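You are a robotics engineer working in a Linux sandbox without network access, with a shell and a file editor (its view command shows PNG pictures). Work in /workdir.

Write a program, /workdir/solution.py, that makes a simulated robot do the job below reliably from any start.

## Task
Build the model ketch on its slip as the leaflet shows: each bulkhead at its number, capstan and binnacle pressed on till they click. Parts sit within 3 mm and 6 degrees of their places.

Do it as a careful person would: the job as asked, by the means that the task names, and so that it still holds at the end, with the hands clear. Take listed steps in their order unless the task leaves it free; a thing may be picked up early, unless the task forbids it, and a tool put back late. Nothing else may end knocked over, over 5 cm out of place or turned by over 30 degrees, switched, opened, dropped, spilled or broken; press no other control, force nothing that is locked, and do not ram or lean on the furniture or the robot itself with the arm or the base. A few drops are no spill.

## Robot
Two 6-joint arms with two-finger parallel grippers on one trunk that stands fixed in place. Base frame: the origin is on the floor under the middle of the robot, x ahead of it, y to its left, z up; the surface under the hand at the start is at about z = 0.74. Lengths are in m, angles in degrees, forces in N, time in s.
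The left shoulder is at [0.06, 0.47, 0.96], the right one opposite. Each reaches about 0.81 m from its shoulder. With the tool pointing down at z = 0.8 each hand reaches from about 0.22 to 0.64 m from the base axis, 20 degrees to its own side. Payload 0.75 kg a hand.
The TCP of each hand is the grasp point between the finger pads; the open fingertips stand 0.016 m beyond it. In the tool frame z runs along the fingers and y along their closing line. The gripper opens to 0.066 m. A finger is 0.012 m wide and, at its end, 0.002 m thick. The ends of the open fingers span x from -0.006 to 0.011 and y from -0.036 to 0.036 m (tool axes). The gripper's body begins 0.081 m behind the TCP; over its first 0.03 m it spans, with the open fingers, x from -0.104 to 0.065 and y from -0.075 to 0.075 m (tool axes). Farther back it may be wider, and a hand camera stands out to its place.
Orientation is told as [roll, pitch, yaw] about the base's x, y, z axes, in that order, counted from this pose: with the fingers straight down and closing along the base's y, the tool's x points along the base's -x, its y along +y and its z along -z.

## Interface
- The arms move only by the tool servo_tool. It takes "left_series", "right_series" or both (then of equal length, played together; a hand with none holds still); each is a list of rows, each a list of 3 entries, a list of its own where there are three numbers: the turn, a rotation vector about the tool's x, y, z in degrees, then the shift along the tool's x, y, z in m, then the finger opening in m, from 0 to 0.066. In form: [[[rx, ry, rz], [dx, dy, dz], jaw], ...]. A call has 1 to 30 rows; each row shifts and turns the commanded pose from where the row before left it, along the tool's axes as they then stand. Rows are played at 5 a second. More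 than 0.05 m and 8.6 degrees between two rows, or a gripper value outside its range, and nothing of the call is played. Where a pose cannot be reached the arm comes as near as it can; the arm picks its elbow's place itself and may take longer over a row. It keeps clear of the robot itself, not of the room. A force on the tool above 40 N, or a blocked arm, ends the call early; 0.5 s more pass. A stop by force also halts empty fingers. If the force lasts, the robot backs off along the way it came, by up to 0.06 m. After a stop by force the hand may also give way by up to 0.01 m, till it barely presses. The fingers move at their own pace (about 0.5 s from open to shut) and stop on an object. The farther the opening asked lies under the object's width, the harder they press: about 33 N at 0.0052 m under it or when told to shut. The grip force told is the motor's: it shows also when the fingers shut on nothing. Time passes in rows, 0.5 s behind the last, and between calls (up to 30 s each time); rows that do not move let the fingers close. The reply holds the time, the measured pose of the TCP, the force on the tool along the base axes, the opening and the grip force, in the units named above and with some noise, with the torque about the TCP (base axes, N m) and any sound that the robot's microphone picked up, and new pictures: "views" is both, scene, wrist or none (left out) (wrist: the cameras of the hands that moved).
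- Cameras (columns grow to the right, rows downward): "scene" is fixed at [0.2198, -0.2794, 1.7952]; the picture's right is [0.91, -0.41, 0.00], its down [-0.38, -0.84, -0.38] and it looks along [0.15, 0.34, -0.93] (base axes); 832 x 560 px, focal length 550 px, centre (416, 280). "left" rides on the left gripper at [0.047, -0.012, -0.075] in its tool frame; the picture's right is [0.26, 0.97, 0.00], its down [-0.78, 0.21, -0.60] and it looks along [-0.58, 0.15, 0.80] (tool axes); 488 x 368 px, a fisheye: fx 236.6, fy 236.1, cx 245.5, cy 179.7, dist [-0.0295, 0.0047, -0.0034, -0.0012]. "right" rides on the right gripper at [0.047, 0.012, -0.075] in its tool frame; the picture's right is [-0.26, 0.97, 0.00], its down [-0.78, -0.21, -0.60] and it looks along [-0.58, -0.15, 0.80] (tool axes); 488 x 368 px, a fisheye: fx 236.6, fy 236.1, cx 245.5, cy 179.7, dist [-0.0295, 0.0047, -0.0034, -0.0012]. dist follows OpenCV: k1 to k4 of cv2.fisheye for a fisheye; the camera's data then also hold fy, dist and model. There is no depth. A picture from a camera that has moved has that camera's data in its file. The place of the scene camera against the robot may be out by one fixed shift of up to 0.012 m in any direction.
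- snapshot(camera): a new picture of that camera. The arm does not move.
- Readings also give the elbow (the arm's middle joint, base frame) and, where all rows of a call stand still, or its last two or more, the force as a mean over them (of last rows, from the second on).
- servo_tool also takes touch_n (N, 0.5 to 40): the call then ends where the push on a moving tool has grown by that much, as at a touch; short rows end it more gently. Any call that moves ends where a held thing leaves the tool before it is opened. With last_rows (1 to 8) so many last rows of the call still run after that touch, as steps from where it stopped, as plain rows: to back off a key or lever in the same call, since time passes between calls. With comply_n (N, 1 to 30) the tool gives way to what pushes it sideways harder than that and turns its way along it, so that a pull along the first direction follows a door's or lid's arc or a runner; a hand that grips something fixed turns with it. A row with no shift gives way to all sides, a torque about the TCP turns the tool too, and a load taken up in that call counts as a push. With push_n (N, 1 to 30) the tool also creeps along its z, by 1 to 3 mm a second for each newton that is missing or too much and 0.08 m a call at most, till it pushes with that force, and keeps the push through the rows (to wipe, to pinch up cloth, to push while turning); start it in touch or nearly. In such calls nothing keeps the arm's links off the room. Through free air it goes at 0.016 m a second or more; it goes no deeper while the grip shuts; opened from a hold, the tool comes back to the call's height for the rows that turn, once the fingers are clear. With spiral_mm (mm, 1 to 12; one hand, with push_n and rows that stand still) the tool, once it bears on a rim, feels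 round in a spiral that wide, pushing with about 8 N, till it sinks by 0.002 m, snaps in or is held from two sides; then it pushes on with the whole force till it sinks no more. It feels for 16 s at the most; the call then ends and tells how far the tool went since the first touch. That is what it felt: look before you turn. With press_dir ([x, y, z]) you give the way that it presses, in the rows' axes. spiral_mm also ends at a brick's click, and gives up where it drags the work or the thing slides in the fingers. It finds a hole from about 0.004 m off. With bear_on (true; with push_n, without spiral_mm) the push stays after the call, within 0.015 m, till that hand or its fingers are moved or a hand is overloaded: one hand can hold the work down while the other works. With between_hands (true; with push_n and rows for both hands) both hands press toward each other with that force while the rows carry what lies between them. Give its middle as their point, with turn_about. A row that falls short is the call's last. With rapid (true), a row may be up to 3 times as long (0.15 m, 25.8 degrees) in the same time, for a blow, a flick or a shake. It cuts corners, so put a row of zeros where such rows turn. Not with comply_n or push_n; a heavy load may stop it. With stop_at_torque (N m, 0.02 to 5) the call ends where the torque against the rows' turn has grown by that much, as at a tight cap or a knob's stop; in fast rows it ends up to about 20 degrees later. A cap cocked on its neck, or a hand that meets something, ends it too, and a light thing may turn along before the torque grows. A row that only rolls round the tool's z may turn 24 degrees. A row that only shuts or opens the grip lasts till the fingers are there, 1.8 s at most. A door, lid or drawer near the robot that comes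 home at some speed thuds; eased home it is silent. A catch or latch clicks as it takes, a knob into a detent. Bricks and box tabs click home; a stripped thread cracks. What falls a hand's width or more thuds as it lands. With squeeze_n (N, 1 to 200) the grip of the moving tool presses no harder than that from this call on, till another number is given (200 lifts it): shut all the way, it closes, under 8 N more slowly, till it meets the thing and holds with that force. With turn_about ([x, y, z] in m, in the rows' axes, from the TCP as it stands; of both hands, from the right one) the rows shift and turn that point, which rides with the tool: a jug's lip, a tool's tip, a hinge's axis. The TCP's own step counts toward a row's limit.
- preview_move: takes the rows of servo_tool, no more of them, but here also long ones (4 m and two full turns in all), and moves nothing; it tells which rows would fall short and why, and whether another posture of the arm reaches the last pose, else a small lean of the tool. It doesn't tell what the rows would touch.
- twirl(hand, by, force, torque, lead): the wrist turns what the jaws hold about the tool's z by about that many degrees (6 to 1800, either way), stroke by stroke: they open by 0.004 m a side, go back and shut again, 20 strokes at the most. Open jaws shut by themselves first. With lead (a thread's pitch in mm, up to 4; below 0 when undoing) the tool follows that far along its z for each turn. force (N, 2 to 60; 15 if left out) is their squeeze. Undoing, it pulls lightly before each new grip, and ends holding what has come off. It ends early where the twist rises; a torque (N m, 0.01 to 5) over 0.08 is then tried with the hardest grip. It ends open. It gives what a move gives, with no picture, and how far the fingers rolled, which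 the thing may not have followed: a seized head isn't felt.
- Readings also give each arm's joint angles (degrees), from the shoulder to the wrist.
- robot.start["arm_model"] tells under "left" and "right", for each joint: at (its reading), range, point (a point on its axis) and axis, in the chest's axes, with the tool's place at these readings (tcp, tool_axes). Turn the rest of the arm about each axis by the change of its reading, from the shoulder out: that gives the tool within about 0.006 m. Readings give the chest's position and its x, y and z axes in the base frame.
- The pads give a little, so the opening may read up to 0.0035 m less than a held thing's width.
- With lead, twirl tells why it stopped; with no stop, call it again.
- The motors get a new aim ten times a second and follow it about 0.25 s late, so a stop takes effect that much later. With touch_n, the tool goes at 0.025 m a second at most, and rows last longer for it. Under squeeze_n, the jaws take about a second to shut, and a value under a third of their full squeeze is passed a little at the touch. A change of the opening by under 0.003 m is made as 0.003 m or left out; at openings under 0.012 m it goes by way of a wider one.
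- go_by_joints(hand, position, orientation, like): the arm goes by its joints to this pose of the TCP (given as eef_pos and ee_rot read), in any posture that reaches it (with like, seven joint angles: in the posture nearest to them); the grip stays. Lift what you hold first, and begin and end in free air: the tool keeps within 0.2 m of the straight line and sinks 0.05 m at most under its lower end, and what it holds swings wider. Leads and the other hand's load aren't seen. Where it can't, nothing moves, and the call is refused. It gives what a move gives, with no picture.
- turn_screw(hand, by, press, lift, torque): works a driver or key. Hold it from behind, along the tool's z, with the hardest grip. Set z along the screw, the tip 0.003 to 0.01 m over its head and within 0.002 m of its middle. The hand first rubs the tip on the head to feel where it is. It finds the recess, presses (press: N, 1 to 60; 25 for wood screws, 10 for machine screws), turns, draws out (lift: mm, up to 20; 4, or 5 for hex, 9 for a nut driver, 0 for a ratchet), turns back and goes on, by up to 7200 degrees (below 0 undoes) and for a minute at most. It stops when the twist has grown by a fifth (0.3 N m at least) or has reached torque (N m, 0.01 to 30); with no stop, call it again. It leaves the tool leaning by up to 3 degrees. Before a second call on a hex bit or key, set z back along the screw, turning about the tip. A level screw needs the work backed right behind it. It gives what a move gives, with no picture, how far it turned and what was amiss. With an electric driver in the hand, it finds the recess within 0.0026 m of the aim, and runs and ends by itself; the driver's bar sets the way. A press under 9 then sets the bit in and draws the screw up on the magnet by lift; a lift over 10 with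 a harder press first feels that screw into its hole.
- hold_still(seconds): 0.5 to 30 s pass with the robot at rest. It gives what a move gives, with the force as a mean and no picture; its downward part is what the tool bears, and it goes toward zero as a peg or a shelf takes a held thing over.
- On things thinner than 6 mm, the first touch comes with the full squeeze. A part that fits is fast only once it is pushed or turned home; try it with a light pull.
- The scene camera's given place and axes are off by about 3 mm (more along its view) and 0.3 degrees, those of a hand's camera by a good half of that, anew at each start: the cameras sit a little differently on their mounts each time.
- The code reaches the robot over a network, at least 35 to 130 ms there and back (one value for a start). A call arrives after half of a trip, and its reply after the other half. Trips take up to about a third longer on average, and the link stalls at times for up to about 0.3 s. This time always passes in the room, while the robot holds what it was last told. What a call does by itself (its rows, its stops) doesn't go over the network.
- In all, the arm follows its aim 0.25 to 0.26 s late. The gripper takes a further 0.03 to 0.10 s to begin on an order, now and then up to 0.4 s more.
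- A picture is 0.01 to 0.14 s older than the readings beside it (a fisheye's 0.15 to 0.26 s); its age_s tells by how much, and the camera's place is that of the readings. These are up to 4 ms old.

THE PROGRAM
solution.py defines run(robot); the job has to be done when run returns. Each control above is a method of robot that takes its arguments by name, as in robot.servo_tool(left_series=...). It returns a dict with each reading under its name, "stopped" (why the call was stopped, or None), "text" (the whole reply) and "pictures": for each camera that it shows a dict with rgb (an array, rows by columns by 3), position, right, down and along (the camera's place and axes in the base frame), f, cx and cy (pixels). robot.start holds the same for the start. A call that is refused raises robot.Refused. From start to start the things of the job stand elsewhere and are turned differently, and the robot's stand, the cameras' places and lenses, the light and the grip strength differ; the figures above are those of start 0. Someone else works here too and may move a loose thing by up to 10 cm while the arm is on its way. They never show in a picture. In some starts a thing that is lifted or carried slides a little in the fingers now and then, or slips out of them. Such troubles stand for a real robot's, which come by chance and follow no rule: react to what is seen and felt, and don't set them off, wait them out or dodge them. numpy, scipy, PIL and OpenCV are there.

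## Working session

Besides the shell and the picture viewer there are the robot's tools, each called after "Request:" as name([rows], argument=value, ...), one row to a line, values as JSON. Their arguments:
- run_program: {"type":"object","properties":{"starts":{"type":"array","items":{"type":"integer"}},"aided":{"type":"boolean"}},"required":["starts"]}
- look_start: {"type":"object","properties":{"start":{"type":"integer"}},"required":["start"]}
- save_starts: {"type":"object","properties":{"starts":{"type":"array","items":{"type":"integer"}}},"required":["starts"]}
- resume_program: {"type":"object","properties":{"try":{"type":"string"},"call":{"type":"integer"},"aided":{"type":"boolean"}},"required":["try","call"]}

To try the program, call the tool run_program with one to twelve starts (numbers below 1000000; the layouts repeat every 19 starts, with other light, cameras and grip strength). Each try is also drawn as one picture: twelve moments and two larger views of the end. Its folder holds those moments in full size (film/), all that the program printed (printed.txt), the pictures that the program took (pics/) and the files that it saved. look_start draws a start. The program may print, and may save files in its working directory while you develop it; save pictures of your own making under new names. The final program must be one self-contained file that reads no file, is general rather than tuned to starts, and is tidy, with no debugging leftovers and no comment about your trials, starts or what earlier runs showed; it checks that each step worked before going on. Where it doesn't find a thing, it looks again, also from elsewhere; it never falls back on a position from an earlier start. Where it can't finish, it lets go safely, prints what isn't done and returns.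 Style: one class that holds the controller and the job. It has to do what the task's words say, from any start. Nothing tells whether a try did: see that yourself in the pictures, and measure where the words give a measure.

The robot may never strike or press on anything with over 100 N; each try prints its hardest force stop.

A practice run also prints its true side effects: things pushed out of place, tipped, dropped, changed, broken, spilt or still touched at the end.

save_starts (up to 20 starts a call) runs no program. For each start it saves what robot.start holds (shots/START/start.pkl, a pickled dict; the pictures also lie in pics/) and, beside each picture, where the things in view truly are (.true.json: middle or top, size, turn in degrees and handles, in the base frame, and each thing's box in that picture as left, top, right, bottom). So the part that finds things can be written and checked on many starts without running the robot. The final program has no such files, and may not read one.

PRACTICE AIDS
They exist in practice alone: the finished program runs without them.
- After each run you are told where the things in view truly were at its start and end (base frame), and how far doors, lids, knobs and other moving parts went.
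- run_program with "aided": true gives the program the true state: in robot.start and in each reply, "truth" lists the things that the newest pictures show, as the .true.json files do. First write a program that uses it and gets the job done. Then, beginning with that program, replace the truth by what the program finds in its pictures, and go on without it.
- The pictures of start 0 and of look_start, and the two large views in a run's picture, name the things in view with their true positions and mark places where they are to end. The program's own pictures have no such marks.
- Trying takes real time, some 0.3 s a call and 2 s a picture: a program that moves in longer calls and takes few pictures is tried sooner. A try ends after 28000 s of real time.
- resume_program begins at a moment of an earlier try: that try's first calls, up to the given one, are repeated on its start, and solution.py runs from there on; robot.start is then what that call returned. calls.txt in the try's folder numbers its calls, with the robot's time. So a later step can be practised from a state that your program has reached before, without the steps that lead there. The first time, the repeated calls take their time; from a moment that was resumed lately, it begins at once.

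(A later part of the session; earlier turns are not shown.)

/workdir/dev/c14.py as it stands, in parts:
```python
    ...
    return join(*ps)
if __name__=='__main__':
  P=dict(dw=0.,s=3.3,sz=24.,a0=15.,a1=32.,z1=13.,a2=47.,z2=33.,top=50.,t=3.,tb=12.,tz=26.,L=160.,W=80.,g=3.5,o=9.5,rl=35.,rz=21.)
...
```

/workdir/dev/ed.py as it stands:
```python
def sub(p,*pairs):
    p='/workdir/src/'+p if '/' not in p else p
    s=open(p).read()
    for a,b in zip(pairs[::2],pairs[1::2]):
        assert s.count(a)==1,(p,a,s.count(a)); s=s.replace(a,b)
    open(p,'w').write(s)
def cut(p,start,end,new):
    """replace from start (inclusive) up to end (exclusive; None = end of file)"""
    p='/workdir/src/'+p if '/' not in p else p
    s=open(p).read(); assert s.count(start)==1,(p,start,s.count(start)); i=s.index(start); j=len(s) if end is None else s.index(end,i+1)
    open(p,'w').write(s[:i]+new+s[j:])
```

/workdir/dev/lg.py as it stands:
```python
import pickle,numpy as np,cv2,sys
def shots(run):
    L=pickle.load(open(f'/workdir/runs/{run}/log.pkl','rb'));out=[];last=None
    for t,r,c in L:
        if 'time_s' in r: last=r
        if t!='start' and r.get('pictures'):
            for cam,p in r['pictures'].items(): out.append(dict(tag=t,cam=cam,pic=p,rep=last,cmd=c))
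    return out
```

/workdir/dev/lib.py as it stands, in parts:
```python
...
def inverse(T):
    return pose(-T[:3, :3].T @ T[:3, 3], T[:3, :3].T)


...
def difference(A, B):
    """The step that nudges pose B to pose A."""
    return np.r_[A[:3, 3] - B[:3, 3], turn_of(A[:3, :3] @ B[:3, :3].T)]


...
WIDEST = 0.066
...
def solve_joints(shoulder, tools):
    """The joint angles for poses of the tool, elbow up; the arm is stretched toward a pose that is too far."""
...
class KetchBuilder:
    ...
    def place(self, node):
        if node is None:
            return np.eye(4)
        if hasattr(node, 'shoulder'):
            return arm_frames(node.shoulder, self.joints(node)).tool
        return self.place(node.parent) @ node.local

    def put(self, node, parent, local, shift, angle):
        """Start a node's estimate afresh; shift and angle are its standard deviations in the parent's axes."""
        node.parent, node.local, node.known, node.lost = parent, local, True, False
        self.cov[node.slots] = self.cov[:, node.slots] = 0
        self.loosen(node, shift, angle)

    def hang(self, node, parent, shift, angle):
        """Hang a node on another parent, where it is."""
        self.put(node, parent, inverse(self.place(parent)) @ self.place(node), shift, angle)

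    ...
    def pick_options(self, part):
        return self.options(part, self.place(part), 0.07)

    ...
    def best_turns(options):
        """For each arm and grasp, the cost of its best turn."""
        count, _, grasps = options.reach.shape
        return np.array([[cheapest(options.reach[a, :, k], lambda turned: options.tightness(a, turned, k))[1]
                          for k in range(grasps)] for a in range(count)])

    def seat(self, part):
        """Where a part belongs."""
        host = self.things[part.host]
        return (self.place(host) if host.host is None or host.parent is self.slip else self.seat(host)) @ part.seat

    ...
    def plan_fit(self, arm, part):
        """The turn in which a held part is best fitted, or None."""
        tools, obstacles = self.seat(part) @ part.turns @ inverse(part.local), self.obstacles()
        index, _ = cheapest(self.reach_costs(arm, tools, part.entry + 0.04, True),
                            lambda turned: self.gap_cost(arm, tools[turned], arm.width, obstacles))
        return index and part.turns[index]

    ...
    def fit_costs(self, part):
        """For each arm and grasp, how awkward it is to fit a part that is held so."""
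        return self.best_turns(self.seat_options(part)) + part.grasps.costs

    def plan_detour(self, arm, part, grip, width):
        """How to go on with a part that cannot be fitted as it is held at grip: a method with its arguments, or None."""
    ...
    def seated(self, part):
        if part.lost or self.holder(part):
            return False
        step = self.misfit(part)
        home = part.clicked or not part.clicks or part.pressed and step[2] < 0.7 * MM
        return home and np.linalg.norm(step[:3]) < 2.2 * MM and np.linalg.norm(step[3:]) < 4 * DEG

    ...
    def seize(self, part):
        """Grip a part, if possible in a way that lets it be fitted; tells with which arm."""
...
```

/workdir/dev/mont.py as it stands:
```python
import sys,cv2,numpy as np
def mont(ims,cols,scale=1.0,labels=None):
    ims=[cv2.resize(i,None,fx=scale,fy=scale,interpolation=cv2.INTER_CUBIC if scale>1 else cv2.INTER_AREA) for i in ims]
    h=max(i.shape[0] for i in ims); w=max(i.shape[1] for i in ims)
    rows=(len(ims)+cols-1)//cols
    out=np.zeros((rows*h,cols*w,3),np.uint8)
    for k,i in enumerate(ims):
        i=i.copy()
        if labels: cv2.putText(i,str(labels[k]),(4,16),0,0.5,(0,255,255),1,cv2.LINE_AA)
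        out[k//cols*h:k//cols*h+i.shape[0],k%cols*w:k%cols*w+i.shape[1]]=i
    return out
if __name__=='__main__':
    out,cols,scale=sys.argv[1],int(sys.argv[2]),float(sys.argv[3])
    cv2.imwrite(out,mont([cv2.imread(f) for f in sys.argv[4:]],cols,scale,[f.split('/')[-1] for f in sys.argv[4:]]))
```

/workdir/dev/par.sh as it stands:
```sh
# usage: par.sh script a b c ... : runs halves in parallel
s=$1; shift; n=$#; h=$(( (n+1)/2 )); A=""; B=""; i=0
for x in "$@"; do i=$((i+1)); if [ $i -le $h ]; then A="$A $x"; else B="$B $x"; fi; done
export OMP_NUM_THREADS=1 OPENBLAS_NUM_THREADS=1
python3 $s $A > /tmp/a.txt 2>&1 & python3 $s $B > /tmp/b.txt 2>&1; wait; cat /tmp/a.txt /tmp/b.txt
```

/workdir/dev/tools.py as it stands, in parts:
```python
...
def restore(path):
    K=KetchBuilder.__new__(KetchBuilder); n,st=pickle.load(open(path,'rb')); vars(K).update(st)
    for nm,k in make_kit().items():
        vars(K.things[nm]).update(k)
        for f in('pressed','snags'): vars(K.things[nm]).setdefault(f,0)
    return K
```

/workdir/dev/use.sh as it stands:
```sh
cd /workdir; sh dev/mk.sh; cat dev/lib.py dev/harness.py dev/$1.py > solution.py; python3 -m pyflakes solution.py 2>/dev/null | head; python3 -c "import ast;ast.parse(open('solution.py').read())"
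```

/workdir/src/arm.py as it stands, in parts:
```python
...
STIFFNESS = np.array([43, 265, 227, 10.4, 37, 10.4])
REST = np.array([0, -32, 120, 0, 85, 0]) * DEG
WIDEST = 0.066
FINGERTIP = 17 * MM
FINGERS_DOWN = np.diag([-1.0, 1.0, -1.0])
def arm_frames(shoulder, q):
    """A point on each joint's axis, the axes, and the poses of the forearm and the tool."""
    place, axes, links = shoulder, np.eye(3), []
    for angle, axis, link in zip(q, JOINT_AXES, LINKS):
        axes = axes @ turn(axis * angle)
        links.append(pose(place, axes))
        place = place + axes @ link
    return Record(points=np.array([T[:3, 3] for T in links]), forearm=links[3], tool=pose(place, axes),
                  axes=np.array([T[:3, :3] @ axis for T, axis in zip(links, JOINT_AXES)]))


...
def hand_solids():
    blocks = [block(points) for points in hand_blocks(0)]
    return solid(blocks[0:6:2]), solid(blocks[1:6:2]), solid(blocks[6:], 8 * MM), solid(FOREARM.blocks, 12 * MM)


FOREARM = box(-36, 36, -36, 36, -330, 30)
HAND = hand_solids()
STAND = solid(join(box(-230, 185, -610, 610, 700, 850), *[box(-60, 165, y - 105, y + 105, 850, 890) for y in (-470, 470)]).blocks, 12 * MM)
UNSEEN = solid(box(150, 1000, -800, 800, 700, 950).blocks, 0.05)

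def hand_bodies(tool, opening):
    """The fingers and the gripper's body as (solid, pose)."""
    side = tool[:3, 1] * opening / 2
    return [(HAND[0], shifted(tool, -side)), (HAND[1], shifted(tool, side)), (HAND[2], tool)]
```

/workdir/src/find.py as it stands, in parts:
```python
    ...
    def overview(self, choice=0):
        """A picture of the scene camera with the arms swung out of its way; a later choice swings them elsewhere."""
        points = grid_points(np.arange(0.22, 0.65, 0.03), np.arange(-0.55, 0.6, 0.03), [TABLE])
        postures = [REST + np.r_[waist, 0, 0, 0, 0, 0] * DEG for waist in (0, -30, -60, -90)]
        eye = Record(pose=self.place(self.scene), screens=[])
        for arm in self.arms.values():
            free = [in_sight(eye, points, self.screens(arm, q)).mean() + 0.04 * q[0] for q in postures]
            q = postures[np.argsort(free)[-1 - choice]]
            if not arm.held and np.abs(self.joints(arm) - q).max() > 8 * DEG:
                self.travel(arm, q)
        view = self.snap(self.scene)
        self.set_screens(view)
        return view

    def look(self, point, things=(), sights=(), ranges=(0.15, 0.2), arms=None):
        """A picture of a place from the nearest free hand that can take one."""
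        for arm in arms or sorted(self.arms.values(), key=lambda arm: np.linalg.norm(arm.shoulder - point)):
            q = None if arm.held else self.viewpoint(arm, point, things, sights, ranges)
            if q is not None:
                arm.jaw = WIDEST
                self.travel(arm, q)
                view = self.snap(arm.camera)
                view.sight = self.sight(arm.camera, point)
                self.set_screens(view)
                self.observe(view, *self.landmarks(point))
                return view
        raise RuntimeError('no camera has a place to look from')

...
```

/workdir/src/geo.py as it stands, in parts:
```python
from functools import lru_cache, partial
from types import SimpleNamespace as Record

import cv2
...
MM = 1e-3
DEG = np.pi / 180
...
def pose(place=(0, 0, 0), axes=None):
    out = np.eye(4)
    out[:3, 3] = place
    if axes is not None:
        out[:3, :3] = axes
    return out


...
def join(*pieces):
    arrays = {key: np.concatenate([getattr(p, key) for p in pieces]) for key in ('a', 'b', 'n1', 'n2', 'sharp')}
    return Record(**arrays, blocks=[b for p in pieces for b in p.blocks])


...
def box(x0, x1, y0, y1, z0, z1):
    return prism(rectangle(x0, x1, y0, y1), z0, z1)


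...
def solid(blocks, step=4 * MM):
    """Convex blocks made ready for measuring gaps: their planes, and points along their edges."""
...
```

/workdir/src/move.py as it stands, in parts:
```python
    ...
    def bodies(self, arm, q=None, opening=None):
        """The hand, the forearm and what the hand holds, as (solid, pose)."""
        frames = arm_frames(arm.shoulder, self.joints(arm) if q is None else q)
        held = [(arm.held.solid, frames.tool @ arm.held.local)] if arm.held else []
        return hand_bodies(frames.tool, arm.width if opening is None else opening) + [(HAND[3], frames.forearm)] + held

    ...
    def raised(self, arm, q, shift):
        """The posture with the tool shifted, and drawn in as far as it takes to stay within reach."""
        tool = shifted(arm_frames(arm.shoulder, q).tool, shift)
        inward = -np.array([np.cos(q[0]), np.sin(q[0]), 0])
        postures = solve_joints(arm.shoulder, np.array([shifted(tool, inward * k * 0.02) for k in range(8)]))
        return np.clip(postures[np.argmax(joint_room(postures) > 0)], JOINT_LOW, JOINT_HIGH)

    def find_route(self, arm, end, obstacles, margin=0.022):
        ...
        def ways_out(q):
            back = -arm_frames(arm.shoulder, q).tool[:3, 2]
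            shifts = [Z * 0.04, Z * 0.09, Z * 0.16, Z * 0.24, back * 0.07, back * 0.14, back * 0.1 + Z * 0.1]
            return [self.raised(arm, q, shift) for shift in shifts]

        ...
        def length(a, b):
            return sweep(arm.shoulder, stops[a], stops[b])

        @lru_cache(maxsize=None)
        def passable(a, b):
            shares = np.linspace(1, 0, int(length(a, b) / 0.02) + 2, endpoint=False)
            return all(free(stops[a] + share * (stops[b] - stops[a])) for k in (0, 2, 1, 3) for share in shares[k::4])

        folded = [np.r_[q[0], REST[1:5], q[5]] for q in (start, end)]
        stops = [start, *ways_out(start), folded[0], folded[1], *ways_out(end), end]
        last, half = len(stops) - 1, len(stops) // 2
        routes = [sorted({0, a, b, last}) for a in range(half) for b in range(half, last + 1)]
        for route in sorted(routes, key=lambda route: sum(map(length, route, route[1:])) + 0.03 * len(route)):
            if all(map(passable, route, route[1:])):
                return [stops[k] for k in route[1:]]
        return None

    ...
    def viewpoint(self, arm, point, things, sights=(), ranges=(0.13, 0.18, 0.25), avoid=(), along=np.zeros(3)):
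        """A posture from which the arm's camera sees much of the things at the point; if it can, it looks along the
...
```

View /workdir/v/a.png

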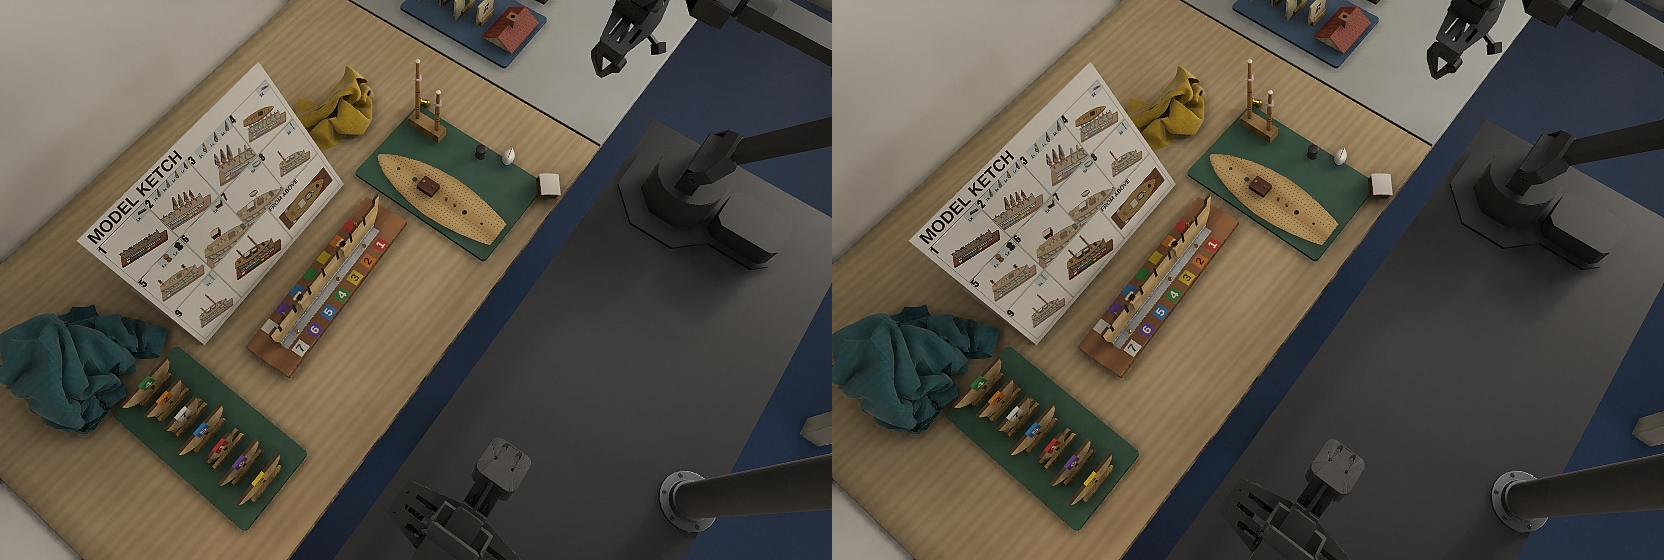

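```bash
cd /workdir/dev && cat > /tmp/e3.py <<'E'
from ed import *
sub('arm.py',"and the poses of the forearm and the tool.","and the poses of the upper arm, the forearm and the tool.",
"forearm=links[3], tool=pose(place, axes),","upper=links[1], forearm=links[3], tool=pose(place, axes),",
"""solid(blocks[6:], 8 * MM), solid(FOREARM.blocks, 12 * MM)""","""solid(blocks[6:], 8 * MM), solid(FOREARM.blocks, 12 * MM)""",
"HAND = hand_solids()\n","HAND = hand_solids()\nUPPER_ARM = solid(box(-22, 85, -50, 50, 170, 325).blocks, 20 * MM)\n",
"UNSEEN = solid(box(150, 1000, -800, 800, 700, 950).blocks, 0.05)","UNSEEN = solid(join(box(150, 1000, -800, 800, 700, 950), box(-300, 1000, 635, 700, 700, 1500)).blocks, 0.05)",
"REST = np.array([0, -32, 120, 0, 85, 0]) * DEG\n","REST = np.array([0, -32, 120, 0, 85, 0]) * DEG\nUPRIGHT = np.array([0, -14, 105, 0, 85, 0]) * DEG\n")
sub('move.py','"""The hand, the forearm and what the hand holds, as (solid, pose)."""','"""The hand, the arm and what the hand holds, as (solid, pose)."""',
"""        return hand_bodies(frames.tool, arm.width if opening is None else opening) + [(HAND[3], frames.forearm)] + held""",
"""        links = [(HAND[3], frames.forearm), (UPPER_ARM, frames.upper)]
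        return hand_bodies(frames.tool, arm.width if opening is None else opening) + links + held""",
"""        folded = [np.r_[q[0], REST[1:5], q[5]] for q in (start, end)]
        stops = [start, *ways_out(start), folded[0], folded[1], *ways_out(end), end]
""","""        stops = [start, *ways_out(start), *ways_out(end), end]
""",
"""            return [self.raised(arm, q, shift) for shift in shifts]""",
"""            return [self.raised(arm, q, shift) for shift in shifts] + [np.r_[q[0], folded[1:5], q[5]] for folded in (REST, UPRIGHT)]""")
sub('find.py',"postures = [REST + np.r_[waist, 0, 0, 0, 0, 0] * DEG for waist in (0, -30, -60, -90)]",
"postures = [REST] + [UPRIGHT + np.r_[waist, 0, 0, 0, 0, 0] * DEG for waist in (-30, -60, -90)]",
"""        for arm in arms or sorted(self.arms.values(), key=lambda arm: np.linalg.norm(arm.shoulder - point)):
            q = None if arm.held else self.viewpoint(arm, point, things, sights, ranges)
""","""        arms = arms or sorted(self.arms.values(), key=lambda arm: np.linalg.norm(arm.shoulder - point))
        for ranges, arm in product((ranges, (0.24, 0.29, 0.35, 0.42)), arms):
            q = None if arm.held else self.viewpoint(arm, point, things, sights, ranges)
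""")
sub('geo.py',"from functools import lru_cache, partial\n","from functools import lru_cache, partial\nfrom itertools import product\n")
E
PYTHONPATH=. python3 /tmp/e3.py; sh use.sh m7; grep -n "leant" ../runs/013_start7/log.txt | head -2
```

```text
3:[19] REPLY servo_tool stopped in row 26 (left hand): the arm was blocked; the commanded pose is now the measured one ['the left forearm leant on something, up to 26 N', 'stops so far: 1', 'stopped in row 26 (left hand): the arm was blocked; the commanded pose is now the measured one']
```

Request:
run_program(starts=[5,10,11,12,13,14,15,16,17,18], aided=true)

```text
start 5: the program ran to its end; ended at 143 s after 44 calls; force stops 0; side effects: none; picture: runs/024_start5/film.png
truly, at the start (base frame, m): keel building slip middle [0.614, 0.097, 0.791], turned -91.0 degrees; bulkhead middle [0.517, 0.43, 0.773], turned 7.0 degrees; bulkhead middle [0.648, 0.447, 0.773], turned 7.0 degrees; bulkhead middle [0.429, 0.418, 0.773], turned 7.0 degrees; bulkhead middle [0.691, 0.452, 0.773], turned 7.0 degrees; bulkhead middle [0.56, 0.435, 0.773], turned 7.0 degrees; bulkhead middle [0.473, 0.424, 0.773], turned 7.0 degrees; bulkhead middle [0.604, 0.441, 0.773], turned 7.0 degrees; ship deck middle [0.556, -0.186, 0.76], turned -1.0 degrees; ship cabin middle [0.377, -0.309, 0.758], turned 157.0 degrees; dinghy middle [0.487, -0.298, 0.756], turned -91.0 degrees; short mast middle [0.64, -0.304, 0.816], turned -91.0 degrees; tall mast middle [0.69, -0.305, 0.841], turned -91.0 degrees; capstan middle [0.557, -0.369, 0.751], turned 1.0 degrees; binnacle middle [0.608, -0.351, 0.753], turned -79.0 degrees; ship fittings board middle [0.557, -0.234, 0.755], turned -91.0 degrees
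truly, at the end (base frame, m): keel building slip middle [0.614, 0.097, 0.791], turned -91.0 degrees; bulkhead middle [0.517, 0.43, 0.773], turned 7.0 degrees; bulkhead middle [0.648, 0.447, 0.773], turned 7.0 degrees; bulkhead middle [0.429, 0.418, 0.773], turned 7.0 degrees; bulkhead middle [0.691, 0.452, 0.773], turned 7.0 degrees; bulkhead middle [0.56, 0.435, 0.773], turned 7.0 degrees; bulkhead middle [0.473, 0.424, 0.773], turned 7.0 degrees; bulkhead middle [0.604, 0.441, 0.773], turned 7.0 degrees; ship deck middle [0.556, -0.186, 0.76], turned -1.0 degrees; ship cabin middle [0.377, -0.309, 0.758], turned 157.0 degrees; dinghy middle [0.487, -0.298, 0.756], turned -91.0 degrees; short mast middle [0.64, -0.304, 0.816], turned -91.0 degrees; tall mast middle [0.69, -0.305, 0.841], turned -91.0 degrees; capstan middle [0.557, -0.369, 0.751], turned 1.0 degrees; binnacle middle [0.608, -0.351, 0.753], turned -79.0 degrees; bulkhead board middle [0.56, 0.435, 0.75], turned -83.0 degrees

start 10: the program ran to its end; ended at 123 s after 40 calls; force stops 0; side effects: none; picture: runs/024_start10/film.png
truly, at the start (base frame, m): keel building slip middle [0.539, 0.085, 0.791], turned -81.0 degrees; bulkhead middle [0.489, 0.427, 0.773], turned 2.0 degrees; bulkhead middle [0.621, 0.432, 0.773], turned 2.0 degrees; bulkhead middle [0.401, 0.423, 0.773], turned 2.0 degrees; bulkhead middle [0.665, 0.434, 0.773], turned 2.0 degrees; bulkhead middle [0.533, 0.429, 0.773], turned 2.0 degrees; bulkhead middle [0.445, 0.425, 0.773], turned 2.0 degrees; bulkhead middle [0.577, 0.43, 0.773], turned 2.0 degrees; ship deck middle [0.505, -0.213, 0.76], turned 4.0 degrees; ship cabin middle [0.367, -0.357, 0.761], turned 77.0 degrees; dinghy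 middle [0.557, -0.359, 0.756], turned 120.0 degrees; short mast middle [0.6, -0.323, 0.816], turned -86.0 degrees; tall mast middle [0.65, -0.319, 0.841], turned -86.0 degrees; capstan middle [0.451, -0.338, 0.761], turned 138.0 degrees; binnacle middle [0.494, -0.342, 0.757], turned -34.0 degrees; ship fittings board middle [0.511, -0.261, 0.755], turned -86.0 degrees
truly, at the end (base frame, m): keel building slip middle [0.539, 0.085, 0.791], turned -81.0 degrees; bulkhead middle [0.489, 0.427, 0.773], turned 2.0 degrees; bulkhead middle [0.621, 0.432, 0.773], turned 2.0 degrees; bulkhead middle [0.401, 0.423, 0.773], turned 2.0 degrees; bulkhead middle [0.665, 0.434, 0.773], turned 2.0 degrees; bulkhead middle [0.533, 0.429, 0.773], turned 2.0 degrees; bulkhead middle [0.445, 0.425, 0.773], turned 2.0 degrees; bulkhead middle [0.577, 0.43, 0.773], turned 2.0 degrees; ship deck middle [0.505, -0.213, 0.76], turned 4.0 degrees; ship cabin middle [0.367, -0.357, 0.761], turned 77.0 degrees; dinghy middle [0.557, -0.359, 0.756], turned 120.0 degrees; short mast middle [0.6, -0.323, 0.816], turned -86.0 degrees; tall mast middle [0.65, -0.319, 0.841], turned -86.0 degrees; capstan middle [0.451, -0.338, 0.761], turned 138.0 degrees; binnacle middle [0.494, -0.342, 0.757], turned -34.0 degrees; ship fittings board middle [0.511, -0.261, 0.755], turned -86.0 degrees

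start 11: the program ran to its end; ended at 205 s after 64 calls; force stops 0; side effects: none; picture: runs/024_start11/film.png
truly, at the start (base frame, m): keel building slip middle [0.5, 0.056, 0.791], turned -93.0 degrees; bulkhead middle [0.427, 0.382, 0.773], turned -7.0 degrees; bulkhead middle [0.558, 0.365, 0.773], turned -7.0 degrees; bulkhead middle [0.34, 0.392, 0.773], turned -7.0 degrees; bulkhead middle [0.601, 0.36, 0.773], turned -7.0 degrees; bulkhead middle [0.471, 0.376, 0.773], turned -7.0 degrees; bulkhead middle [0.383, 0.387, 0.773], turned -7.0 degrees; bulkhead middle [0.514, 0.371, 0.773], turned -7.0 degrees; ship deck middle [0.453, -0.242, 0.76], turned 0.0 degrees; ship cabin middle [0.282, -0.411, 0.758], turned -145.0 degrees; dinghy middle [0.432, -0.333, 0.756], turned -5.0 degrees; short mast middle [0.54, -0.358, 0.816], turned -90.0 degrees; tall mast middle [0.59, -0.358, 0.841], turned -90.0 degrees; capstan middle [0.491, -0.43, 0.751], turned 169.0 degrees; binnacle middle [0.542, -0.431, 0.749], turned -86.0 degrees; ship fittings board middle [0.455, -0.29, 0.755], turned -90.0 degrees
truly, at the end (base frame, m): keel building slip middle [0.5, 0.056, 0.791], turned -93.0 degrees; bulkhead middle [0.427, 0.382, 0.773], turned -7.0 degrees; bulkhead middle [0.558, 0.365, 0.773], turned -7.0 degrees; bulkhead middle [0.34, 0.392, 0.773], turned -7.0 degrees; bulkhead middle [0.601, 0.36, 0.773], turned -7.0 degrees; bulkhead middle [0.471, 0.376, 0.773], turned -7.0 degrees; bulkhead middle [0.383, 0.387, 0.773], turned -7.0 degrees; bulkhead middle [0.514, 0.371, 0.773], turned -7.0 degrees; ship deck middle [0.453, -0.242, 0.76], turned 0.0 degrees; ship cabin middle [0.282, -0.411, 0.758], turned -145.0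 degrees; dinghy middle [0.432, -0.333, 0.756], turned -5.0 degrees; short mast middle [0.54, -0.358, 0.816], turned -90.0 degrees; tall mast middle [0.59, -0.358, 0.841], turned -90.0 degrees; capstan middle [0.491, -0.43, 0.751], turned 169.0 degrees; binnacle middle [0.542, -0.431, 0.749], turned -86.0 degrees; ship fittings board middle [0.455, -0.29, 0.755], turned -90.0 degrees

start 12: the program ran to its end; ended at 125 s after 39 calls; force stops 0; side effects: none; picture: runs/024_start12/film.png
truly, at the start (base frame, m): keel building slip middle [0.495, 0.036, 0.791], turned -99.0 degrees; bulkhead middle [0.423, 0.377, 0.773], turned -4.0 degrees; bulkhead middle [0.555, 0.367, 0.773], turned -4.0 degrees; bulkhead middle [0.335, 0.384, 0.773], turned -4.0 degrees; bulkhead middle [0.599, 0.364, 0.773], turned -4.0 degrees; bulkhead middle [0.467, 0.374, 0.773], turned -4.0 degrees; bulkhead middle [0.379, 0.381, 0.773], turned -4.0 degrees; bulkhead middle [0.511, 0.371, 0.773], turned -4.0 degrees; ship deck middle [0.453, -0.242, 0.76], turned 0.0 degrees; ship cabin middle [0.322, -0.408, 0.759], turned -22.0 degrees; dinghy middle [0.387, -0.356, 0.756], turned -90.0 degrees; short mast middle [0.54, -0.358, 0.816], turned -90.0 degrees; tall mast middle [0.59, -0.358, 0.841], turned -90.0 degrees; capstan middle [0.487, -0.325, 0.761], turned -109.0 degrees; binnacle middle [0.559, -0.393, 0.757], turned 64.0 degrees; bulkhead board middle [0.467, 0.374, 0.75], turned -94.0 degrees
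truly, at the end (base frame, m): keel building slip middle [0.495, 0.036, 0.791], turned -99.0 degrees; bulkhead middle [0.423, 0.377, 0.773], turned -4.0 degrees; bulkhead middle [0.555, 0.367, 0.773], turned -4.0 degrees; bulkhead middle [0.335, 0.384, 0.773], turned -4.0 degrees; bulkhead middle [0.599, 0.364, 0.773], turned -4.0 degrees; bulkhead middle [0.467, 0.374, 0.773], turned -4.0 degrees; bulkhead middle [0.379, 0.381, 0.773], turned -4.0 degrees; bulkhead middle [0.511, 0.371, 0.773], turned -4.0 degrees; ship deck middle [0.453, -0.242, 0.76], turned 0.0 degrees; ship cabin middle [0.322, -0.408, 0.759], turned -22.0 degrees; dinghy middle [0.387, -0.356, 0.756], turned -90.0 degrees; short mast middle [0.54, -0.358, 0.816], turned -90.0 degrees; tall mast middle [0.59, -0.358, 0.841], turned -90.0 degrees; capstan middle [0.487, -0.325, 0.761], turned -109.0 degrees; binnacle middle [0.559, -0.393, 0.757], turned 64.0 degrees; ship fittings board middle [0.455, -0.29, 0.755], turned -90.0 degrees

start 13: the program ran to its end; ended at 183 s after 56 calls; force stops 0; side effects: none; picture: runs/024_start13/film.png
truly, at the start (base frame, m): keel building slip middle [0.53, 0.114, 0.791], turned -75.0 degrees; bulkhead middle [0.468, 0.423, 0.773], turned 9.0 degrees; bulkhead middle [0.599, 0.443, 0.773], turned 9.0 degrees; bulkhead middle [0.382, 0.409, 0.773], turned 9.0 degrees; bulkhead middle [0.642, 0.45, 0.773], turned 9.0 degrees; bulkhead middle [0.512, 0.43, 0.773], turned 9.0 degrees; bulkhead middle [0.425, 0.416, 0.773], turned 9.0 degrees; bulkhead middle [0.555, 0.436, 0.773], turned 9.0 degrees; ship deck middle [0.479, -0.164, 0.76], turned 1.0 degrees; ship cabin middle [0.339, -0.338, 0.758], turned 85.0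 degrees; dinghy middle [0.415, -0.279, 0.756], turned -89.0 degrees; short mast middle [0.568, -0.278, 0.816], turned -89.0 degrees; tall mast middle [0.618, -0.277, 0.841], turned -89.0 degrees; capstan middle [0.465, -0.358, 0.753], turned -77.0 degrees; binnacle middle [0.54, -0.325, 0.755], turned -74.0 degrees; ship fittings board middle [0.482, -0.212, 0.755], turned -89.0 degrees
truly, at the end (base frame, m): keel building slip middle [0.53, 0.114, 0.791], turned -75.0 degrees; bulkhead middle [0.468, 0.423, 0.773], turned 9.0 degrees; bulkhead middle [0.599, 0.443, 0.773], turned 9.0 degrees; bulkhead middle [0.382, 0.409, 0.773], turned 9.0 degrees; bulkhead middle [0.642, 0.45, 0.773], turned 9.0 degrees; bulkhead middle [0.512, 0.43, 0.773], turned 9.0 degrees; bulkhead middle [0.425, 0.416, 0.773], turned 9.0 degrees; bulkhead middle [0.555, 0.436, 0.773], turned 9.0 degrees; ship deck middle [0.479, -0.164, 0.76], turned 1.0 degrees; ship cabin middle [0.339, -0.338, 0.758], turned 85.0 degrees; dinghy middle [0.415, -0.279, 0.756], turned -89.0 degrees; short mast middle [0.568, -0.278, 0.816], turned -89.0 degrees; tall mast middle [0.618, -0.277, 0.841], turned -89.0 degrees; capstan middle [0.465, -0.358, 0.753], turned -77.0 degrees; binnacle middle [0.556, -0.404, 0.749], turned 40.0 degrees; ship fittings board middle [0.482, -0.212, 0.755], turned -89.0 degrees

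start 14: the program ran to its end; ended at 132 s after 42 calls; force stops 0; side effects: none; picture: runs/024_start14/film.png
truly, at the start (base frame, m): keel building slip middle [0.483, 0.048, 0.791], turned -67.0 degrees; bulkhead middle [0.427, 0.362, 0.773], turned 0.0 degrees; bulkhead middle [0.559, 0.361, 0.773], turned 0.0 degrees; bulkhead middle [0.339, 0.363, 0.773], turned 0.0 degrees; bulkhead middle [0.603, 0.361, 0.773], turned 0.0 degrees; bulkhead middle [0.471, 0.362, 0.773], turned 0.0 degrees; bulkhead middle [0.383, 0.363, 0.773], turned 0.0 degrees; bulkhead middle [0.515, 0.361, 0.773], turned 0.0 degrees; ship deck middle [0.453, -0.242, 0.76], turned 0.0 degrees; ship cabin middle [0.277, -0.38, 0.758], turned -157.0 degrees; dinghy middle [0.387, -0.356, 0.756], turned -90.0 degrees; short mast middle [0.54, -0.358, 0.816], turned -90.0 degrees; tall mast middle [0.59, -0.358, 0.841], turned -90.0 degrees; capstan middle [0.332, -0.431, 0.751], turned -14.0 degrees; binnacle middle [0.455, -0.324, 0.757], turned -179.0 degrees; bulkhead board middle [0.471, 0.362, 0.75], turned -90.0 degrees
truly, at the end (base frame, m): keel building slip middle [0.483, 0.048, 0.791], turned -67.0 degrees; bulkhead middle [0.427, 0.362, 0.773], turned 0.0 degrees; bulkhead middle [0.559, 0.361, 0.773], turned 0.0 degrees; bulkhead middle [0.339, 0.363, 0.773], turned 0.0 degrees; bulkhead middle [0.603, 0.361, 0.773], turned 0.0 degrees; bulkhead middle [0.471, 0.362, 0.773], turned 0.0 degrees; bulkhead middle [0.383, 0.363, 0.773], turned 0.0 degrees; bulkhead middle [0.515, 0.361, 0.773], turned 0.0 degrees; ship deck middle [0.453, -0.242, 0.76], turned 0.0 degrees; ship cabin middle [0.277, -0.38, 0.758], turned -157.0 degrees;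 dinghy middle [0.387, -0.356, 0.756], turned -90.0 degrees; short mast middle [0.54, -0.358, 0.816], turned -90.0 degrees; tall mast middle [0.59, -0.358, 0.841], turned -90.0 degrees; capstan middle [0.332, -0.431, 0.751], turned -14.0 degrees; binnacle middle [0.455, -0.324, 0.757], turned -179.0 degrees; ship fittings board middle [0.455, -0.29, 0.755], turned -90.0 degrees

start 15: the program ran to its end; ended at 180 s after 54 calls; force stops 0; side effects: none; picture: runs/024_start15/film.png
truly, at the start (base frame, m): keel building slip middle [0.455, 0.081, 0.791], turned -94.0 degrees; bulkhead middle [0.358, 0.438, 0.773], turned -7.0 degrees; bulkhead middle [0.489, 0.421, 0.773], turned -7.0 degrees; bulkhead middle [0.271, 0.449, 0.773], turned -7.0 degrees; bulkhead middle [0.533, 0.416, 0.773], turned -7.0 degrees; bulkhead middle [0.402, 0.432, 0.773], turned -7.0 degrees; bulkhead middle [0.315, 0.444, 0.773], turned -7.0 degrees; bulkhead middle [0.445, 0.427, 0.773], turned -7.0 degrees; ship deck middle [0.403, -0.192, 0.76], turned 0.0 degrees; ship cabin middle [0.27, -0.364, 0.758], turned -147.0 degrees; dinghy middle [0.439, -0.321, 0.756], turned 166.0 degrees; short mast middle [0.49, -0.308, 0.816], turned -90.0 degrees; tall mast middle [0.54, -0.308, 0.841], turned -90.0 degrees; capstan middle [0.374, -0.322, 0.761], turned -63.0 degrees; binnacle middle [0.538, -0.341, 0.757], turned 179.0 degrees; ship fittings board middle [0.405, -0.24, 0.755], turned -90.0 degrees
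truly, at the end (base frame, m): keel building slip middle [0.455, 0.081, 0.791], turned -94.0 degrees; bulkhead middle [0.358, 0.438, 0.773], turned -7.0 degrees; bulkhead middle [0.489, 0.421, 0.773], turned -7.0 degrees; bulkhead middle [0.271, 0.449, 0.773], turned -7.0 degrees; bulkhead middle [0.533, 0.416, 0.773], turned -7.0 degrees; bulkhead middle [0.402, 0.432, 0.773], turned -7.0 degrees; bulkhead middle [0.315, 0.444, 0.773], turned -7.0 degrees; bulkhead middle [0.445, 0.427, 0.773], turned -7.0 degrees; ship deck middle [0.403, -0.192, 0.76], turned 0.0 degrees; ship cabin middle [0.235, -0.411, 0.753], turned -144.0 degrees; dinghy middle [0.439, -0.321, 0.756], turned 166.0 degrees; short mast middle [0.49, -0.308, 0.816], turned -90.0 degrees; tall mast middle [0.54, -0.308, 0.841], turned -90.0 degrees; capstan middle [0.374, -0.322, 0.761], turned -63.0 degrees; binnacle middle [0.537, -0.345, 0.757], turned -115.0 degrees; ship fittings board middle [0.405, -0.24, 0.755], turned -90.0 degrees

start 16: the program ran to its end; ended at 136 s after 43 calls; force stops 0; side effects: none; picture: runs/024_start16/film.png
truly, at the start (base frame, m): keel building slip middle [0.52, 0.086, 0.791], turned -100.0 degrees; bulkhead middle [0.458, 0.439, 0.773], turned -5.0 degrees; bulkhead middle [0.59, 0.427, 0.773], turned -5.0 degrees; bulkhead middle [0.37, 0.446, 0.773], turned -5.0 degrees; bulkhead middle [0.634, 0.424, 0.773], turned -5.0 degrees; bulkhead middle [0.502, 0.435, 0.773], turned -5.0 degrees; bulkhead middle [0.414, 0.442, 0.773], turned -5.0 degrees; bulkhead middle [0.546, 0.431, 0.773], turned -5.0 degrees; ship deck middle [0.503, -0.192, 0.76], turned 0.0 degrees; ship cabin middle [0.373, -0.336, 0.761], turned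 22.0 degrees; dinghy middle [0.55, -0.345, 0.756], turned -171.0 degrees; short mast middle [0.59, -0.308, 0.816], turned -90.0 degrees; tall mast middle [0.64, -0.308, 0.841], turned -90.0 degrees; capstan middle [0.44, -0.38, 0.751], turned 174.0 degrees; binnacle middle [0.463, -0.295, 0.757], turned -157.0 degrees; ship fittings board middle [0.505, -0.24, 0.755], turned -90.0 degrees
truly, at the end (base frame, m): keel building slip middle [0.52, 0.086, 0.791], turned -100.0 degrees; bulkhead middle [0.458, 0.439, 0.773], turned -5.0 degrees; bulkhead middle [0.59, 0.427, 0.773], turned -5.0 degrees; bulkhead middle [0.37, 0.446, 0.773], turned -5.0 degrees; bulkhead middle [0.634, 0.424, 0.773], turned -5.0 degrees; bulkhead middle [0.502, 0.435, 0.773], turned -5.0 degrees; bulkhead middle [0.414, 0.442, 0.773], turned -5.0 degrees; bulkhead middle [0.546, 0.431, 0.773], turned -5.0 degrees; ship deck middle [0.503, -0.192, 0.76], turned 0.0 degrees; ship cabin middle [0.373, -0.336, 0.761], turned 22.0 degrees; dinghy middle [0.55, -0.345, 0.756], turned -171.0 degrees; short mast middle [0.59, -0.308, 0.816], turned -90.0 degrees; tall mast middle [0.64, -0.308, 0.841], turned -90.0 degrees; capstan middle [0.44, -0.38, 0.751], turned 174.0 degrees; binnacle middle [0.463, -0.295, 0.757], turned -157.0 degrees; bulkhead board middle [0.502, 0.435, 0.75], turned -95.0 degrees

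start 17: the program ran to its end; ended at 131 s after 41 calls; force stops 0; side effects: none; picture: runs/024_start17/film.png
truly, at the start (base frame, m): keel building slip middle [0.483, 0.041, 0.791], turned -83.0 degrees; bulkhead middle [0.429, 0.401, 0.773], turned 4.0 degrees; bulkhead middle [0.56, 0.41, 0.773], turned 4.0 degrees; bulkhead middle [0.341, 0.395, 0.773], turned 4.0 degrees; bulkhead middle [0.604, 0.413, 0.773], turned 4.0 degrees; bulkhead middle [0.473, 0.404, 0.773], turned 4.0 degrees; bulkhead middle [0.385, 0.398, 0.773], turned 4.0 degrees; bulkhead middle [0.516, 0.407, 0.773], turned 4.0 degrees; ship deck middle [0.453, -0.242, 0.76], turned 0.0 degrees; ship cabin middle [0.3, -0.337, 0.761], turned 16.0 degrees; dinghy middle [0.375, -0.396, 0.756], turned 29.0 degrees; short mast middle [0.54, -0.358, 0.816], turned -90.0 degrees; tall mast middle [0.59, -0.358, 0.841], turned -90.0 degrees; capstan middle [0.438, -0.327, 0.761], turned -34.0 degrees; binnacle middle [0.521, -0.43, 0.749], turned -115.0 degrees; bulkhead board middle [0.473, 0.404, 0.75], turned -86.0 degrees
truly, at the end (base frame, m): keel building slip middle [0.483, 0.041, 0.791], turned -83.0 degrees; bulkhead middle [0.429, 0.401, 0.773], turned 4.0 degrees; bulkhead middle [0.56, 0.41, 0.773], turned 4.0 degrees; bulkhead middle [0.341, 0.395, 0.773], turned 4.0 degrees; bulkhead middle [0.604, 0.413, 0.773], turned 4.0 degrees; bulkhead middle [0.473, 0.404, 0.773], turned 4.0 degrees; bulkhead middle [0.385, 0.398, 0.773], turned 4.0 degrees; bulkhead middle [0.516, 0.407, 0.773], turned 4.0 degrees; ship deck middle [0.453, -0.242, 0.76], turned 0.0 degrees; ship cabin middle [0.3, -0.337, 0.761], turned 16.0 degrees; dinghy middle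 [0.375, -0.396, 0.756], turned 29.0 degrees; short mast middle [0.54, -0.358, 0.816], turned -90.0 degrees; tall mast middle [0.59, -0.358, 0.841], turned -90.0 degrees; capstan middle [0.438, -0.327, 0.761], turned -34.0 degrees; binnacle middle [0.521, -0.43, 0.749], turned -115.0 degrees; bulkhead board middle [0.473, 0.404, 0.75], turned -86.0 degrees

start 18: the program ran to its end; ended at 136 s after 43 calls; force stops 0; side effects: none; picture: runs/024_start18/film.png
truly, at the start (base frame, m): keel building slip middle [0.422, 0.064, 0.791], turned -113.0 degrees; bulkhead middle [0.377, 0.398, 0.773], turned -4.0 degrees; bulkhead middle [0.509, 0.389, 0.773], turned -4.0 degrees; bulkhead middle [0.289, 0.404, 0.773], turned -4.0 degrees; bulkhead middle [0.553, 0.386, 0.773], turned -4.0 degrees; bulkhead middle [0.421, 0.395, 0.773], turned -4.0 degrees; bulkhead middle [0.333, 0.401, 0.773], turned -4.0 degrees; bulkhead middle [0.465, 0.392, 0.773], turned -4.0 degrees; ship deck middle [0.378, -0.227, 0.76], turned 4.0 degrees; ship cabin middle [0.259, -0.391, 0.761], turned -82.0 degrees; dinghy middle [0.294, -0.328, 0.756], turned -144.0 degrees; short mast middle [0.473, -0.336, 0.816], turned -86.0 degrees; tall mast middle [0.523, -0.333, 0.841], turned -86.0 degrees; capstan middle [0.396, -0.362, 0.761], turned -173.0 degrees; binnacle middle [0.581, -0.333, 0.749], turned -124.0 degrees; ship fittings board middle [0.383, -0.274, 0.755], turned -86.0 degrees
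truly, at the end (base frame, m): keel building slip middle [0.422, 0.064, 0.791], turned -113.0 degrees; bulkhead middle [0.377, 0.398, 0.773], turned -4.0 degrees; bulkhead middle [0.509, 0.389, 0.773], turned -4.0 degrees; bulkhead middle [0.289, 0.404, 0.773], turned -4.0 degrees; bulkhead middle [0.553, 0.386, 0.773], turned -4.0 degrees; bulkhead middle [0.421, 0.395, 0.773], turned -4.0 degrees; bulkhead middle [0.333, 0.401, 0.773], turned -4.0 degrees; bulkhead middle [0.465, 0.392, 0.773], turned -4.0 degrees; ship deck middle [0.378, -0.227, 0.76], turned 4.0 degrees; ship cabin middle [0.259, -0.391, 0.761], turned -82.0 degrees; dinghy middle [0.294, -0.328, 0.756], turned -144.0 degrees; short mast middle [0.473, -0.336, 0.816], turned -86.0 degrees; tall mast middle [0.523, -0.333, 0.841], turned -86.0 degrees; capstan middle [0.396, -0.362, 0.761], turned -173.0 degrees; binnacle middle [0.581, -0.333, 0.749], turned -124.0 degrees; ship fittings board middle [0.383, -0.274, 0.755], turned -86.0 degrees
```

```bash
cd /workdir && for k in 5 10 11 12 13 14 15 16 17 18; do echo "$k: $(grep -c examine runs/024_start$k/log.txt) ex; $(grep -c REPLY runs/024_start$k/log.txt) $(tail -1 runs/024_start$k/log.txt) $(grep -v '^$' runs/024_start$k/printed.txt | head -2)"; done; cat > dev/t4.py <<'E'
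from tools import *
import glob
class Dry(KetchBuilder):
    def drag(s,base,goal):
        d=difference(goal,s.place(base)); s.out.append('[%s %.0f,%.0f,%.0f]'%(base.name,d[0]*100,d[1]*100,d[5]/DEG)); base.local=goal
    def take(s,arm,thing,turned,k):
        thing.local=thing.local@thing.turns[turned]; s.k=k
def dry(path):
    K=restore(path); K.__class__=Dry; K.out=[]
    for a in K.arms.values(): a.q=REST-a.errors.sum(0); a.width=WIDEST
    for p in K.parts:
        if not p.lost and K.seated(p): continue
        nm=p.name.replace('bulkhead ','b')[:5]
        try:
            cost=None; arm=K.seize(p); pick=K.best_turns(K.pick_options(p))[int(arm.name=='right'),K.k]; K.hang(p,arm,MM,DEG); p.local=inverse(p.grasps.poses[0,K.k]); arm.held=p; arm.width=p.grasps.widths[K.k]
            fit=K.fit_costs(p)[int(arm.name=='right'),K.k]; t=K.plan_fit(arm,p)
            if t is None:
                d=K.plan_detour(arm,p,inverse(p.local),arm.width); K.out.append('%s:%s%.1f>%s'%(nm,arm.name[0],pick,d and d[0].__name__))
            else:
                q=solve_joints(arm.shoulder,K.seat(p)@t@inverse(p.local))
                K.out.append('%s:%s%.1f+%.1f'%(nm,arm.name[0],pick,fit)+('(q%.0f)'%(q[2]/DEG) if q[2]<65*DEG else ''))
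            arm.held=None; arm.width=WIDEST
        except LookupError as e: K.out.append(nm+':NONE!!')
        K.put(p,K.things[p.host],p.seat,MM,DEG); p.clicked=True
    return ' '.join(K.out)
if __name__=='__main__':
  for st in sys.argv[1:]:
    path='/workdir/runs/021_start0/cp_bulkhead1.pkl' if st=='0' else sorted(glob.glob(f'/workdir/runs/02[34]_start{st}/cp_survey.pkl'))[-1]
    t=time.time(); print(st,dry(path),'%.0fs'%(time.time()-t),flush=True)
E
sh dev/par.sh dev/t4.py 0 1 2 3 4 5 6 7 8 9 10 11 12 13 14 15 16 17 18
```

```text
5: 4 ex; 0 [44] calls 44 pictures 17 sim 143 real 174 cpu 31 
10: 4 ex; 0 [40] calls 40 pictures 17 sim 123 real 159 cpu 31 
11: 8 ex; 0 [64] calls 64 pictures 28 sim 205 real 243 cpu 47 
12: 4 ex; 0 [39] calls 39 pictures 17 sim 125 real 165 cpu 32 
13: 6 ex; 0 [56] calls 56 pictures 22 sim 183 real 213 cpu 35 
14: 4 ex; 0 [42] calls 42 pictures 17 sim 132 real 175 cpu 32 
15: 6 ex; 0 [54] calls 54 pictures 22 sim 180 real 213 cpu 38 
16: 4 ex; 0 [43] calls 43 pictures 17 sim 136 real 172 cpu 31 
17: 4 ex; 0 [41] calls 41 pictures 17 sim 131 real 167 cpu 31 
18: 4 ex; 0 [43] calls 43 pictures 17 sim 136 real 168 cpu 32 
0 [slip -18,4,-15] b1:l0.1+0.3 b2:l0.2+0.4 b3:l0.5+0.4 b4:l0.4+0.3 b5:l0.1+0.3 b6:l0.3+0.3 b7:l0.1+0.2 [slip 3,-8,60] deck:r0.9+1.6(q64) capst:r1.1+2.0 binna:r1.1+1.7 cabin:r0.2+1.3 dingh:NONE!! short:r0.3+1.0 tall :r0.2+1.0 33s
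1 [slip -18,4,-15] b1:l0.1+0.3 b2:l0.2+0.3 b3:l0.2+0.3 b4:l0.5+0.3 b5:l0.1+0.4 b6:l0.2+0.3 b7:l0.1+0.3 [slip -3,-4,30] deck:r0.4+0.9 capst:r1.3+1.3 binna:r1.7>put_down cabin:r0.2+0.5 dingh:r0.2+0.7 short:r0.3+0.9 tall :r0.3+0.7 35s
2 [slip -15,0,-30] b1:l0.1+0.3 b2:l0.2+0.3 b3:l0.3+0.4 b4:l0.3+0.2 b5:l0.1+0.3 b6:l0.2+0.4 b7:l0.1+0.6 [slip -3,-4,15] deck:r0.6+0.9 capst:r1.0+4.3(q45) binna:NONE!! cabin:r0.1+0.4 dingh:r1.1+0.8 short:r0.3+0.6 tall :r0.3+0.8 36s
3 [slip -18,8,-15] b1:l0.1+0.2 b2:l0.2+0.3 b3:l0.5+0.4 b4:l0.4+0.2 b5:l0.1+0.3 b6:l0.2+0.3 b7:l0.1+0.2 [slip -3,-8,15] deck:r0.3+0.9 capst:r1.0+1.3 binna:NONE!! cabin:r0.1+0.6 dingh:r0.1+0.7 short:r0.3+0.9 tall :r0.3+0.7 32s
4 [slip -18,8,-15] b1:l0.1+0.3 b2:l0.2+0.4 b3:l0.5+0.4 b4:l0.3+0.3 b5:l0.1+0.3 b6:l0.3+0.3 b7:l0.1+0.3 [slip -6,-8,30] deck:r0.3+0.8 capst:r1.2+1.3 binna:NONE!! cabin:r0.4+0.9 dingh:r0.2+0.7 short:r0.2+0.9 tall :r0.3+0.7 30s
5 [slip -18,0,-15] b1:l0.1+0.6 b2:l1.0+0.5 b3:l0.1+0.4 [rack -6,0,15] b4:l0.4+0.3 b5:l0.2+0.5 b6:l0.2+0.5 b7:l0.2+0.4 deck:NONE!! capst:r0.7+1.7 binna:r1.5>hand_over cabin:r0.9+2.1(q47) dingh:r0.3+1.4(q63) short:r0.3+2.7(q50) tall :r0.3+1.0 43s
Traceback (most recent call last):
  File "/workdir/dev/t4.py", line 28, in <module>
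    path='/workdir/runs/021_start0/cp_bulkhead1.pkl' if st=='0' else sorted(glob.glob(f'/workdir/runs/02[34]_start{st}/cp_survey.pkl'))[-1]
                                                                     ~~~~~~~~~~~~~~~~~~~~~~~~~~~~~~~~~~~~~~~~~~~~~~~~~~~~~~~~~~~~~~~~~~^^^^
IndexError: list index out of range
10 [slip -15,4,-15] b1:l0.1+0.4 b2:l0.6+0.4 b3:l0.1+0.4 [rack -6,0,0] b4:l0.4+0.3 b5:l0.1+0.3 b6:l0.3+0.3 b7:l0.1+0.2 [slip -3,-8,15] deck:r0.6+1.0 capst:r0.3+1.3 binna:r0.3>hand_over cabin:r0.1+0.7 dingh:r0.8+0.8 short:r0.3+1.0 tall :r0.4+0.7 49s
11 [slip -15,4,-15] b1:l0.1+0.3 b2:l0.2+0.3 b3:l0.3+0.4 b4:l0.5+0.3 b5:l0.1+0.3 b6:l0.2+0.3 b7:l0.1+0.3 [slip -6,-4,15] deck:r0.3+1.0(q61) capst:r0.8+1.5 binna:r2.8>hand_over cabin:r0.5+0.7 dingh:r0.8+0.7 short:r0.3+1.0(q65) tall :r0.3+0.7 39s
12 [slip -15,4,-15] b1:l0.1+0.3 b2:l0.2+0.4 b3:l0.3+0.4 b4:l0.5+0.3 b5:l0.1+0.4 b6:l0.2+0.3 b7:l0.1+0.3 [slip -3,-4,30] deck:r0.3+0.9 capst:r1.1+1.3 binna:r0.8>hand_over cabin:r0.2+0.8 dingh:r0.2+0.7 short:r0.2+0.9 tall :r0.3+0.7 42s
13 [slip -18,0,-15] b1:l0.1+0.5 b2:l0.3+0.4 b3:l0.1+0.3 b4:l0.8+0.2 b5:l0.1+0.3 b6:l0.1+0.3 b7:l0.2+0.2 deck:r0.6+3.6(q39) capst:r1.1+1.5 binna:r0.8>hand_over cabin:r0.8+1.2(q58) dingh:r0.3+1.0 short:r0.2+1.6(q60) tall :r0.2+0.9 51s
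14 [slip -15,0,-45] b1:l0.1+0.5 b2:l0.2+0.4 b3:l0.2+0.3 b4:l0.5+0.2 b5:l0.1+0.4 b6:l0.2+0.4 b7:l0.1+0.3 [slip -3,0,30] deck:r0.3+0.9(q64) capst:r0.9+1.5 binna:r0.5+inf cabin:r0.4+0.5 dingh:r0.1+0.7 short:r0.2+1.0 tall :r0.3+0.7 74s
15 b1:l0.2+1.3(q64) b2:l0.1+0.8 b3:l0.7+0.8 b4:l0.2+0.3 b5:l0.2+0.4 b6:l0.8+0.4 b7:l0.1+0.4 [slip -15,0,15] deck:r0.4+1.1(q58) capst:r1.1+1.3 binna:NONE!! cabin:r0.5+0.7(q65) dingh:r0.9+0.8 short:r0.2+1.1 tall :r0.2+0.8 30s
16 [slip -15,4,0] b1:l0.1+0.3 b2:l0.4+0.4 b3:l0.3+0.4 b4:l0.8+0.3 b5:l0.1+0.3 b6:l0.2+0.3 b7:l0.2+0.2 [slip -3,-4,15] deck:r0.7+1.6(q60) capst:r0.4+1.6 binna:r0.3>hand_over cabin:r0.2+1.2(q56) dingh:r1.2+1.9(q46) short:r0.2+1.3 tall :r0.4+0.7 36s
17 [slip -18,4,-15] b1:l0.1+0.4 b2:l0.2+0.4 b3:l0.3+0.3 b4:l0.4+0.2 b5:l0.1+0.3 b6:l0.1+0.3 b7:l0.1+0.1 deck:r0.5+1.7(q60) capst:r1.0+1.3 binna:r0.7>put_down cabin:r0.1+0.9 dingh:r0.2+1.1 short:r0.2+1.2 tall :r0.3+0.8 40s
18 b1:l0.1+0.6 b2:l0.2+0.5 b3:l0.5+0.6 b4:l0.2+0.4 b5:l0.1+0.6 b6:l0.3+0.7 b7:l0.1+0.4 [slip -3,-12,-60] deck:r0.2+0.6 capst:r1.3+1.3 binna:NONE!! cabin:r0.2+0.8 dingh:r0.2+0.6 short:r0.3+0.7 tall :r0.2+0.7 32s
```

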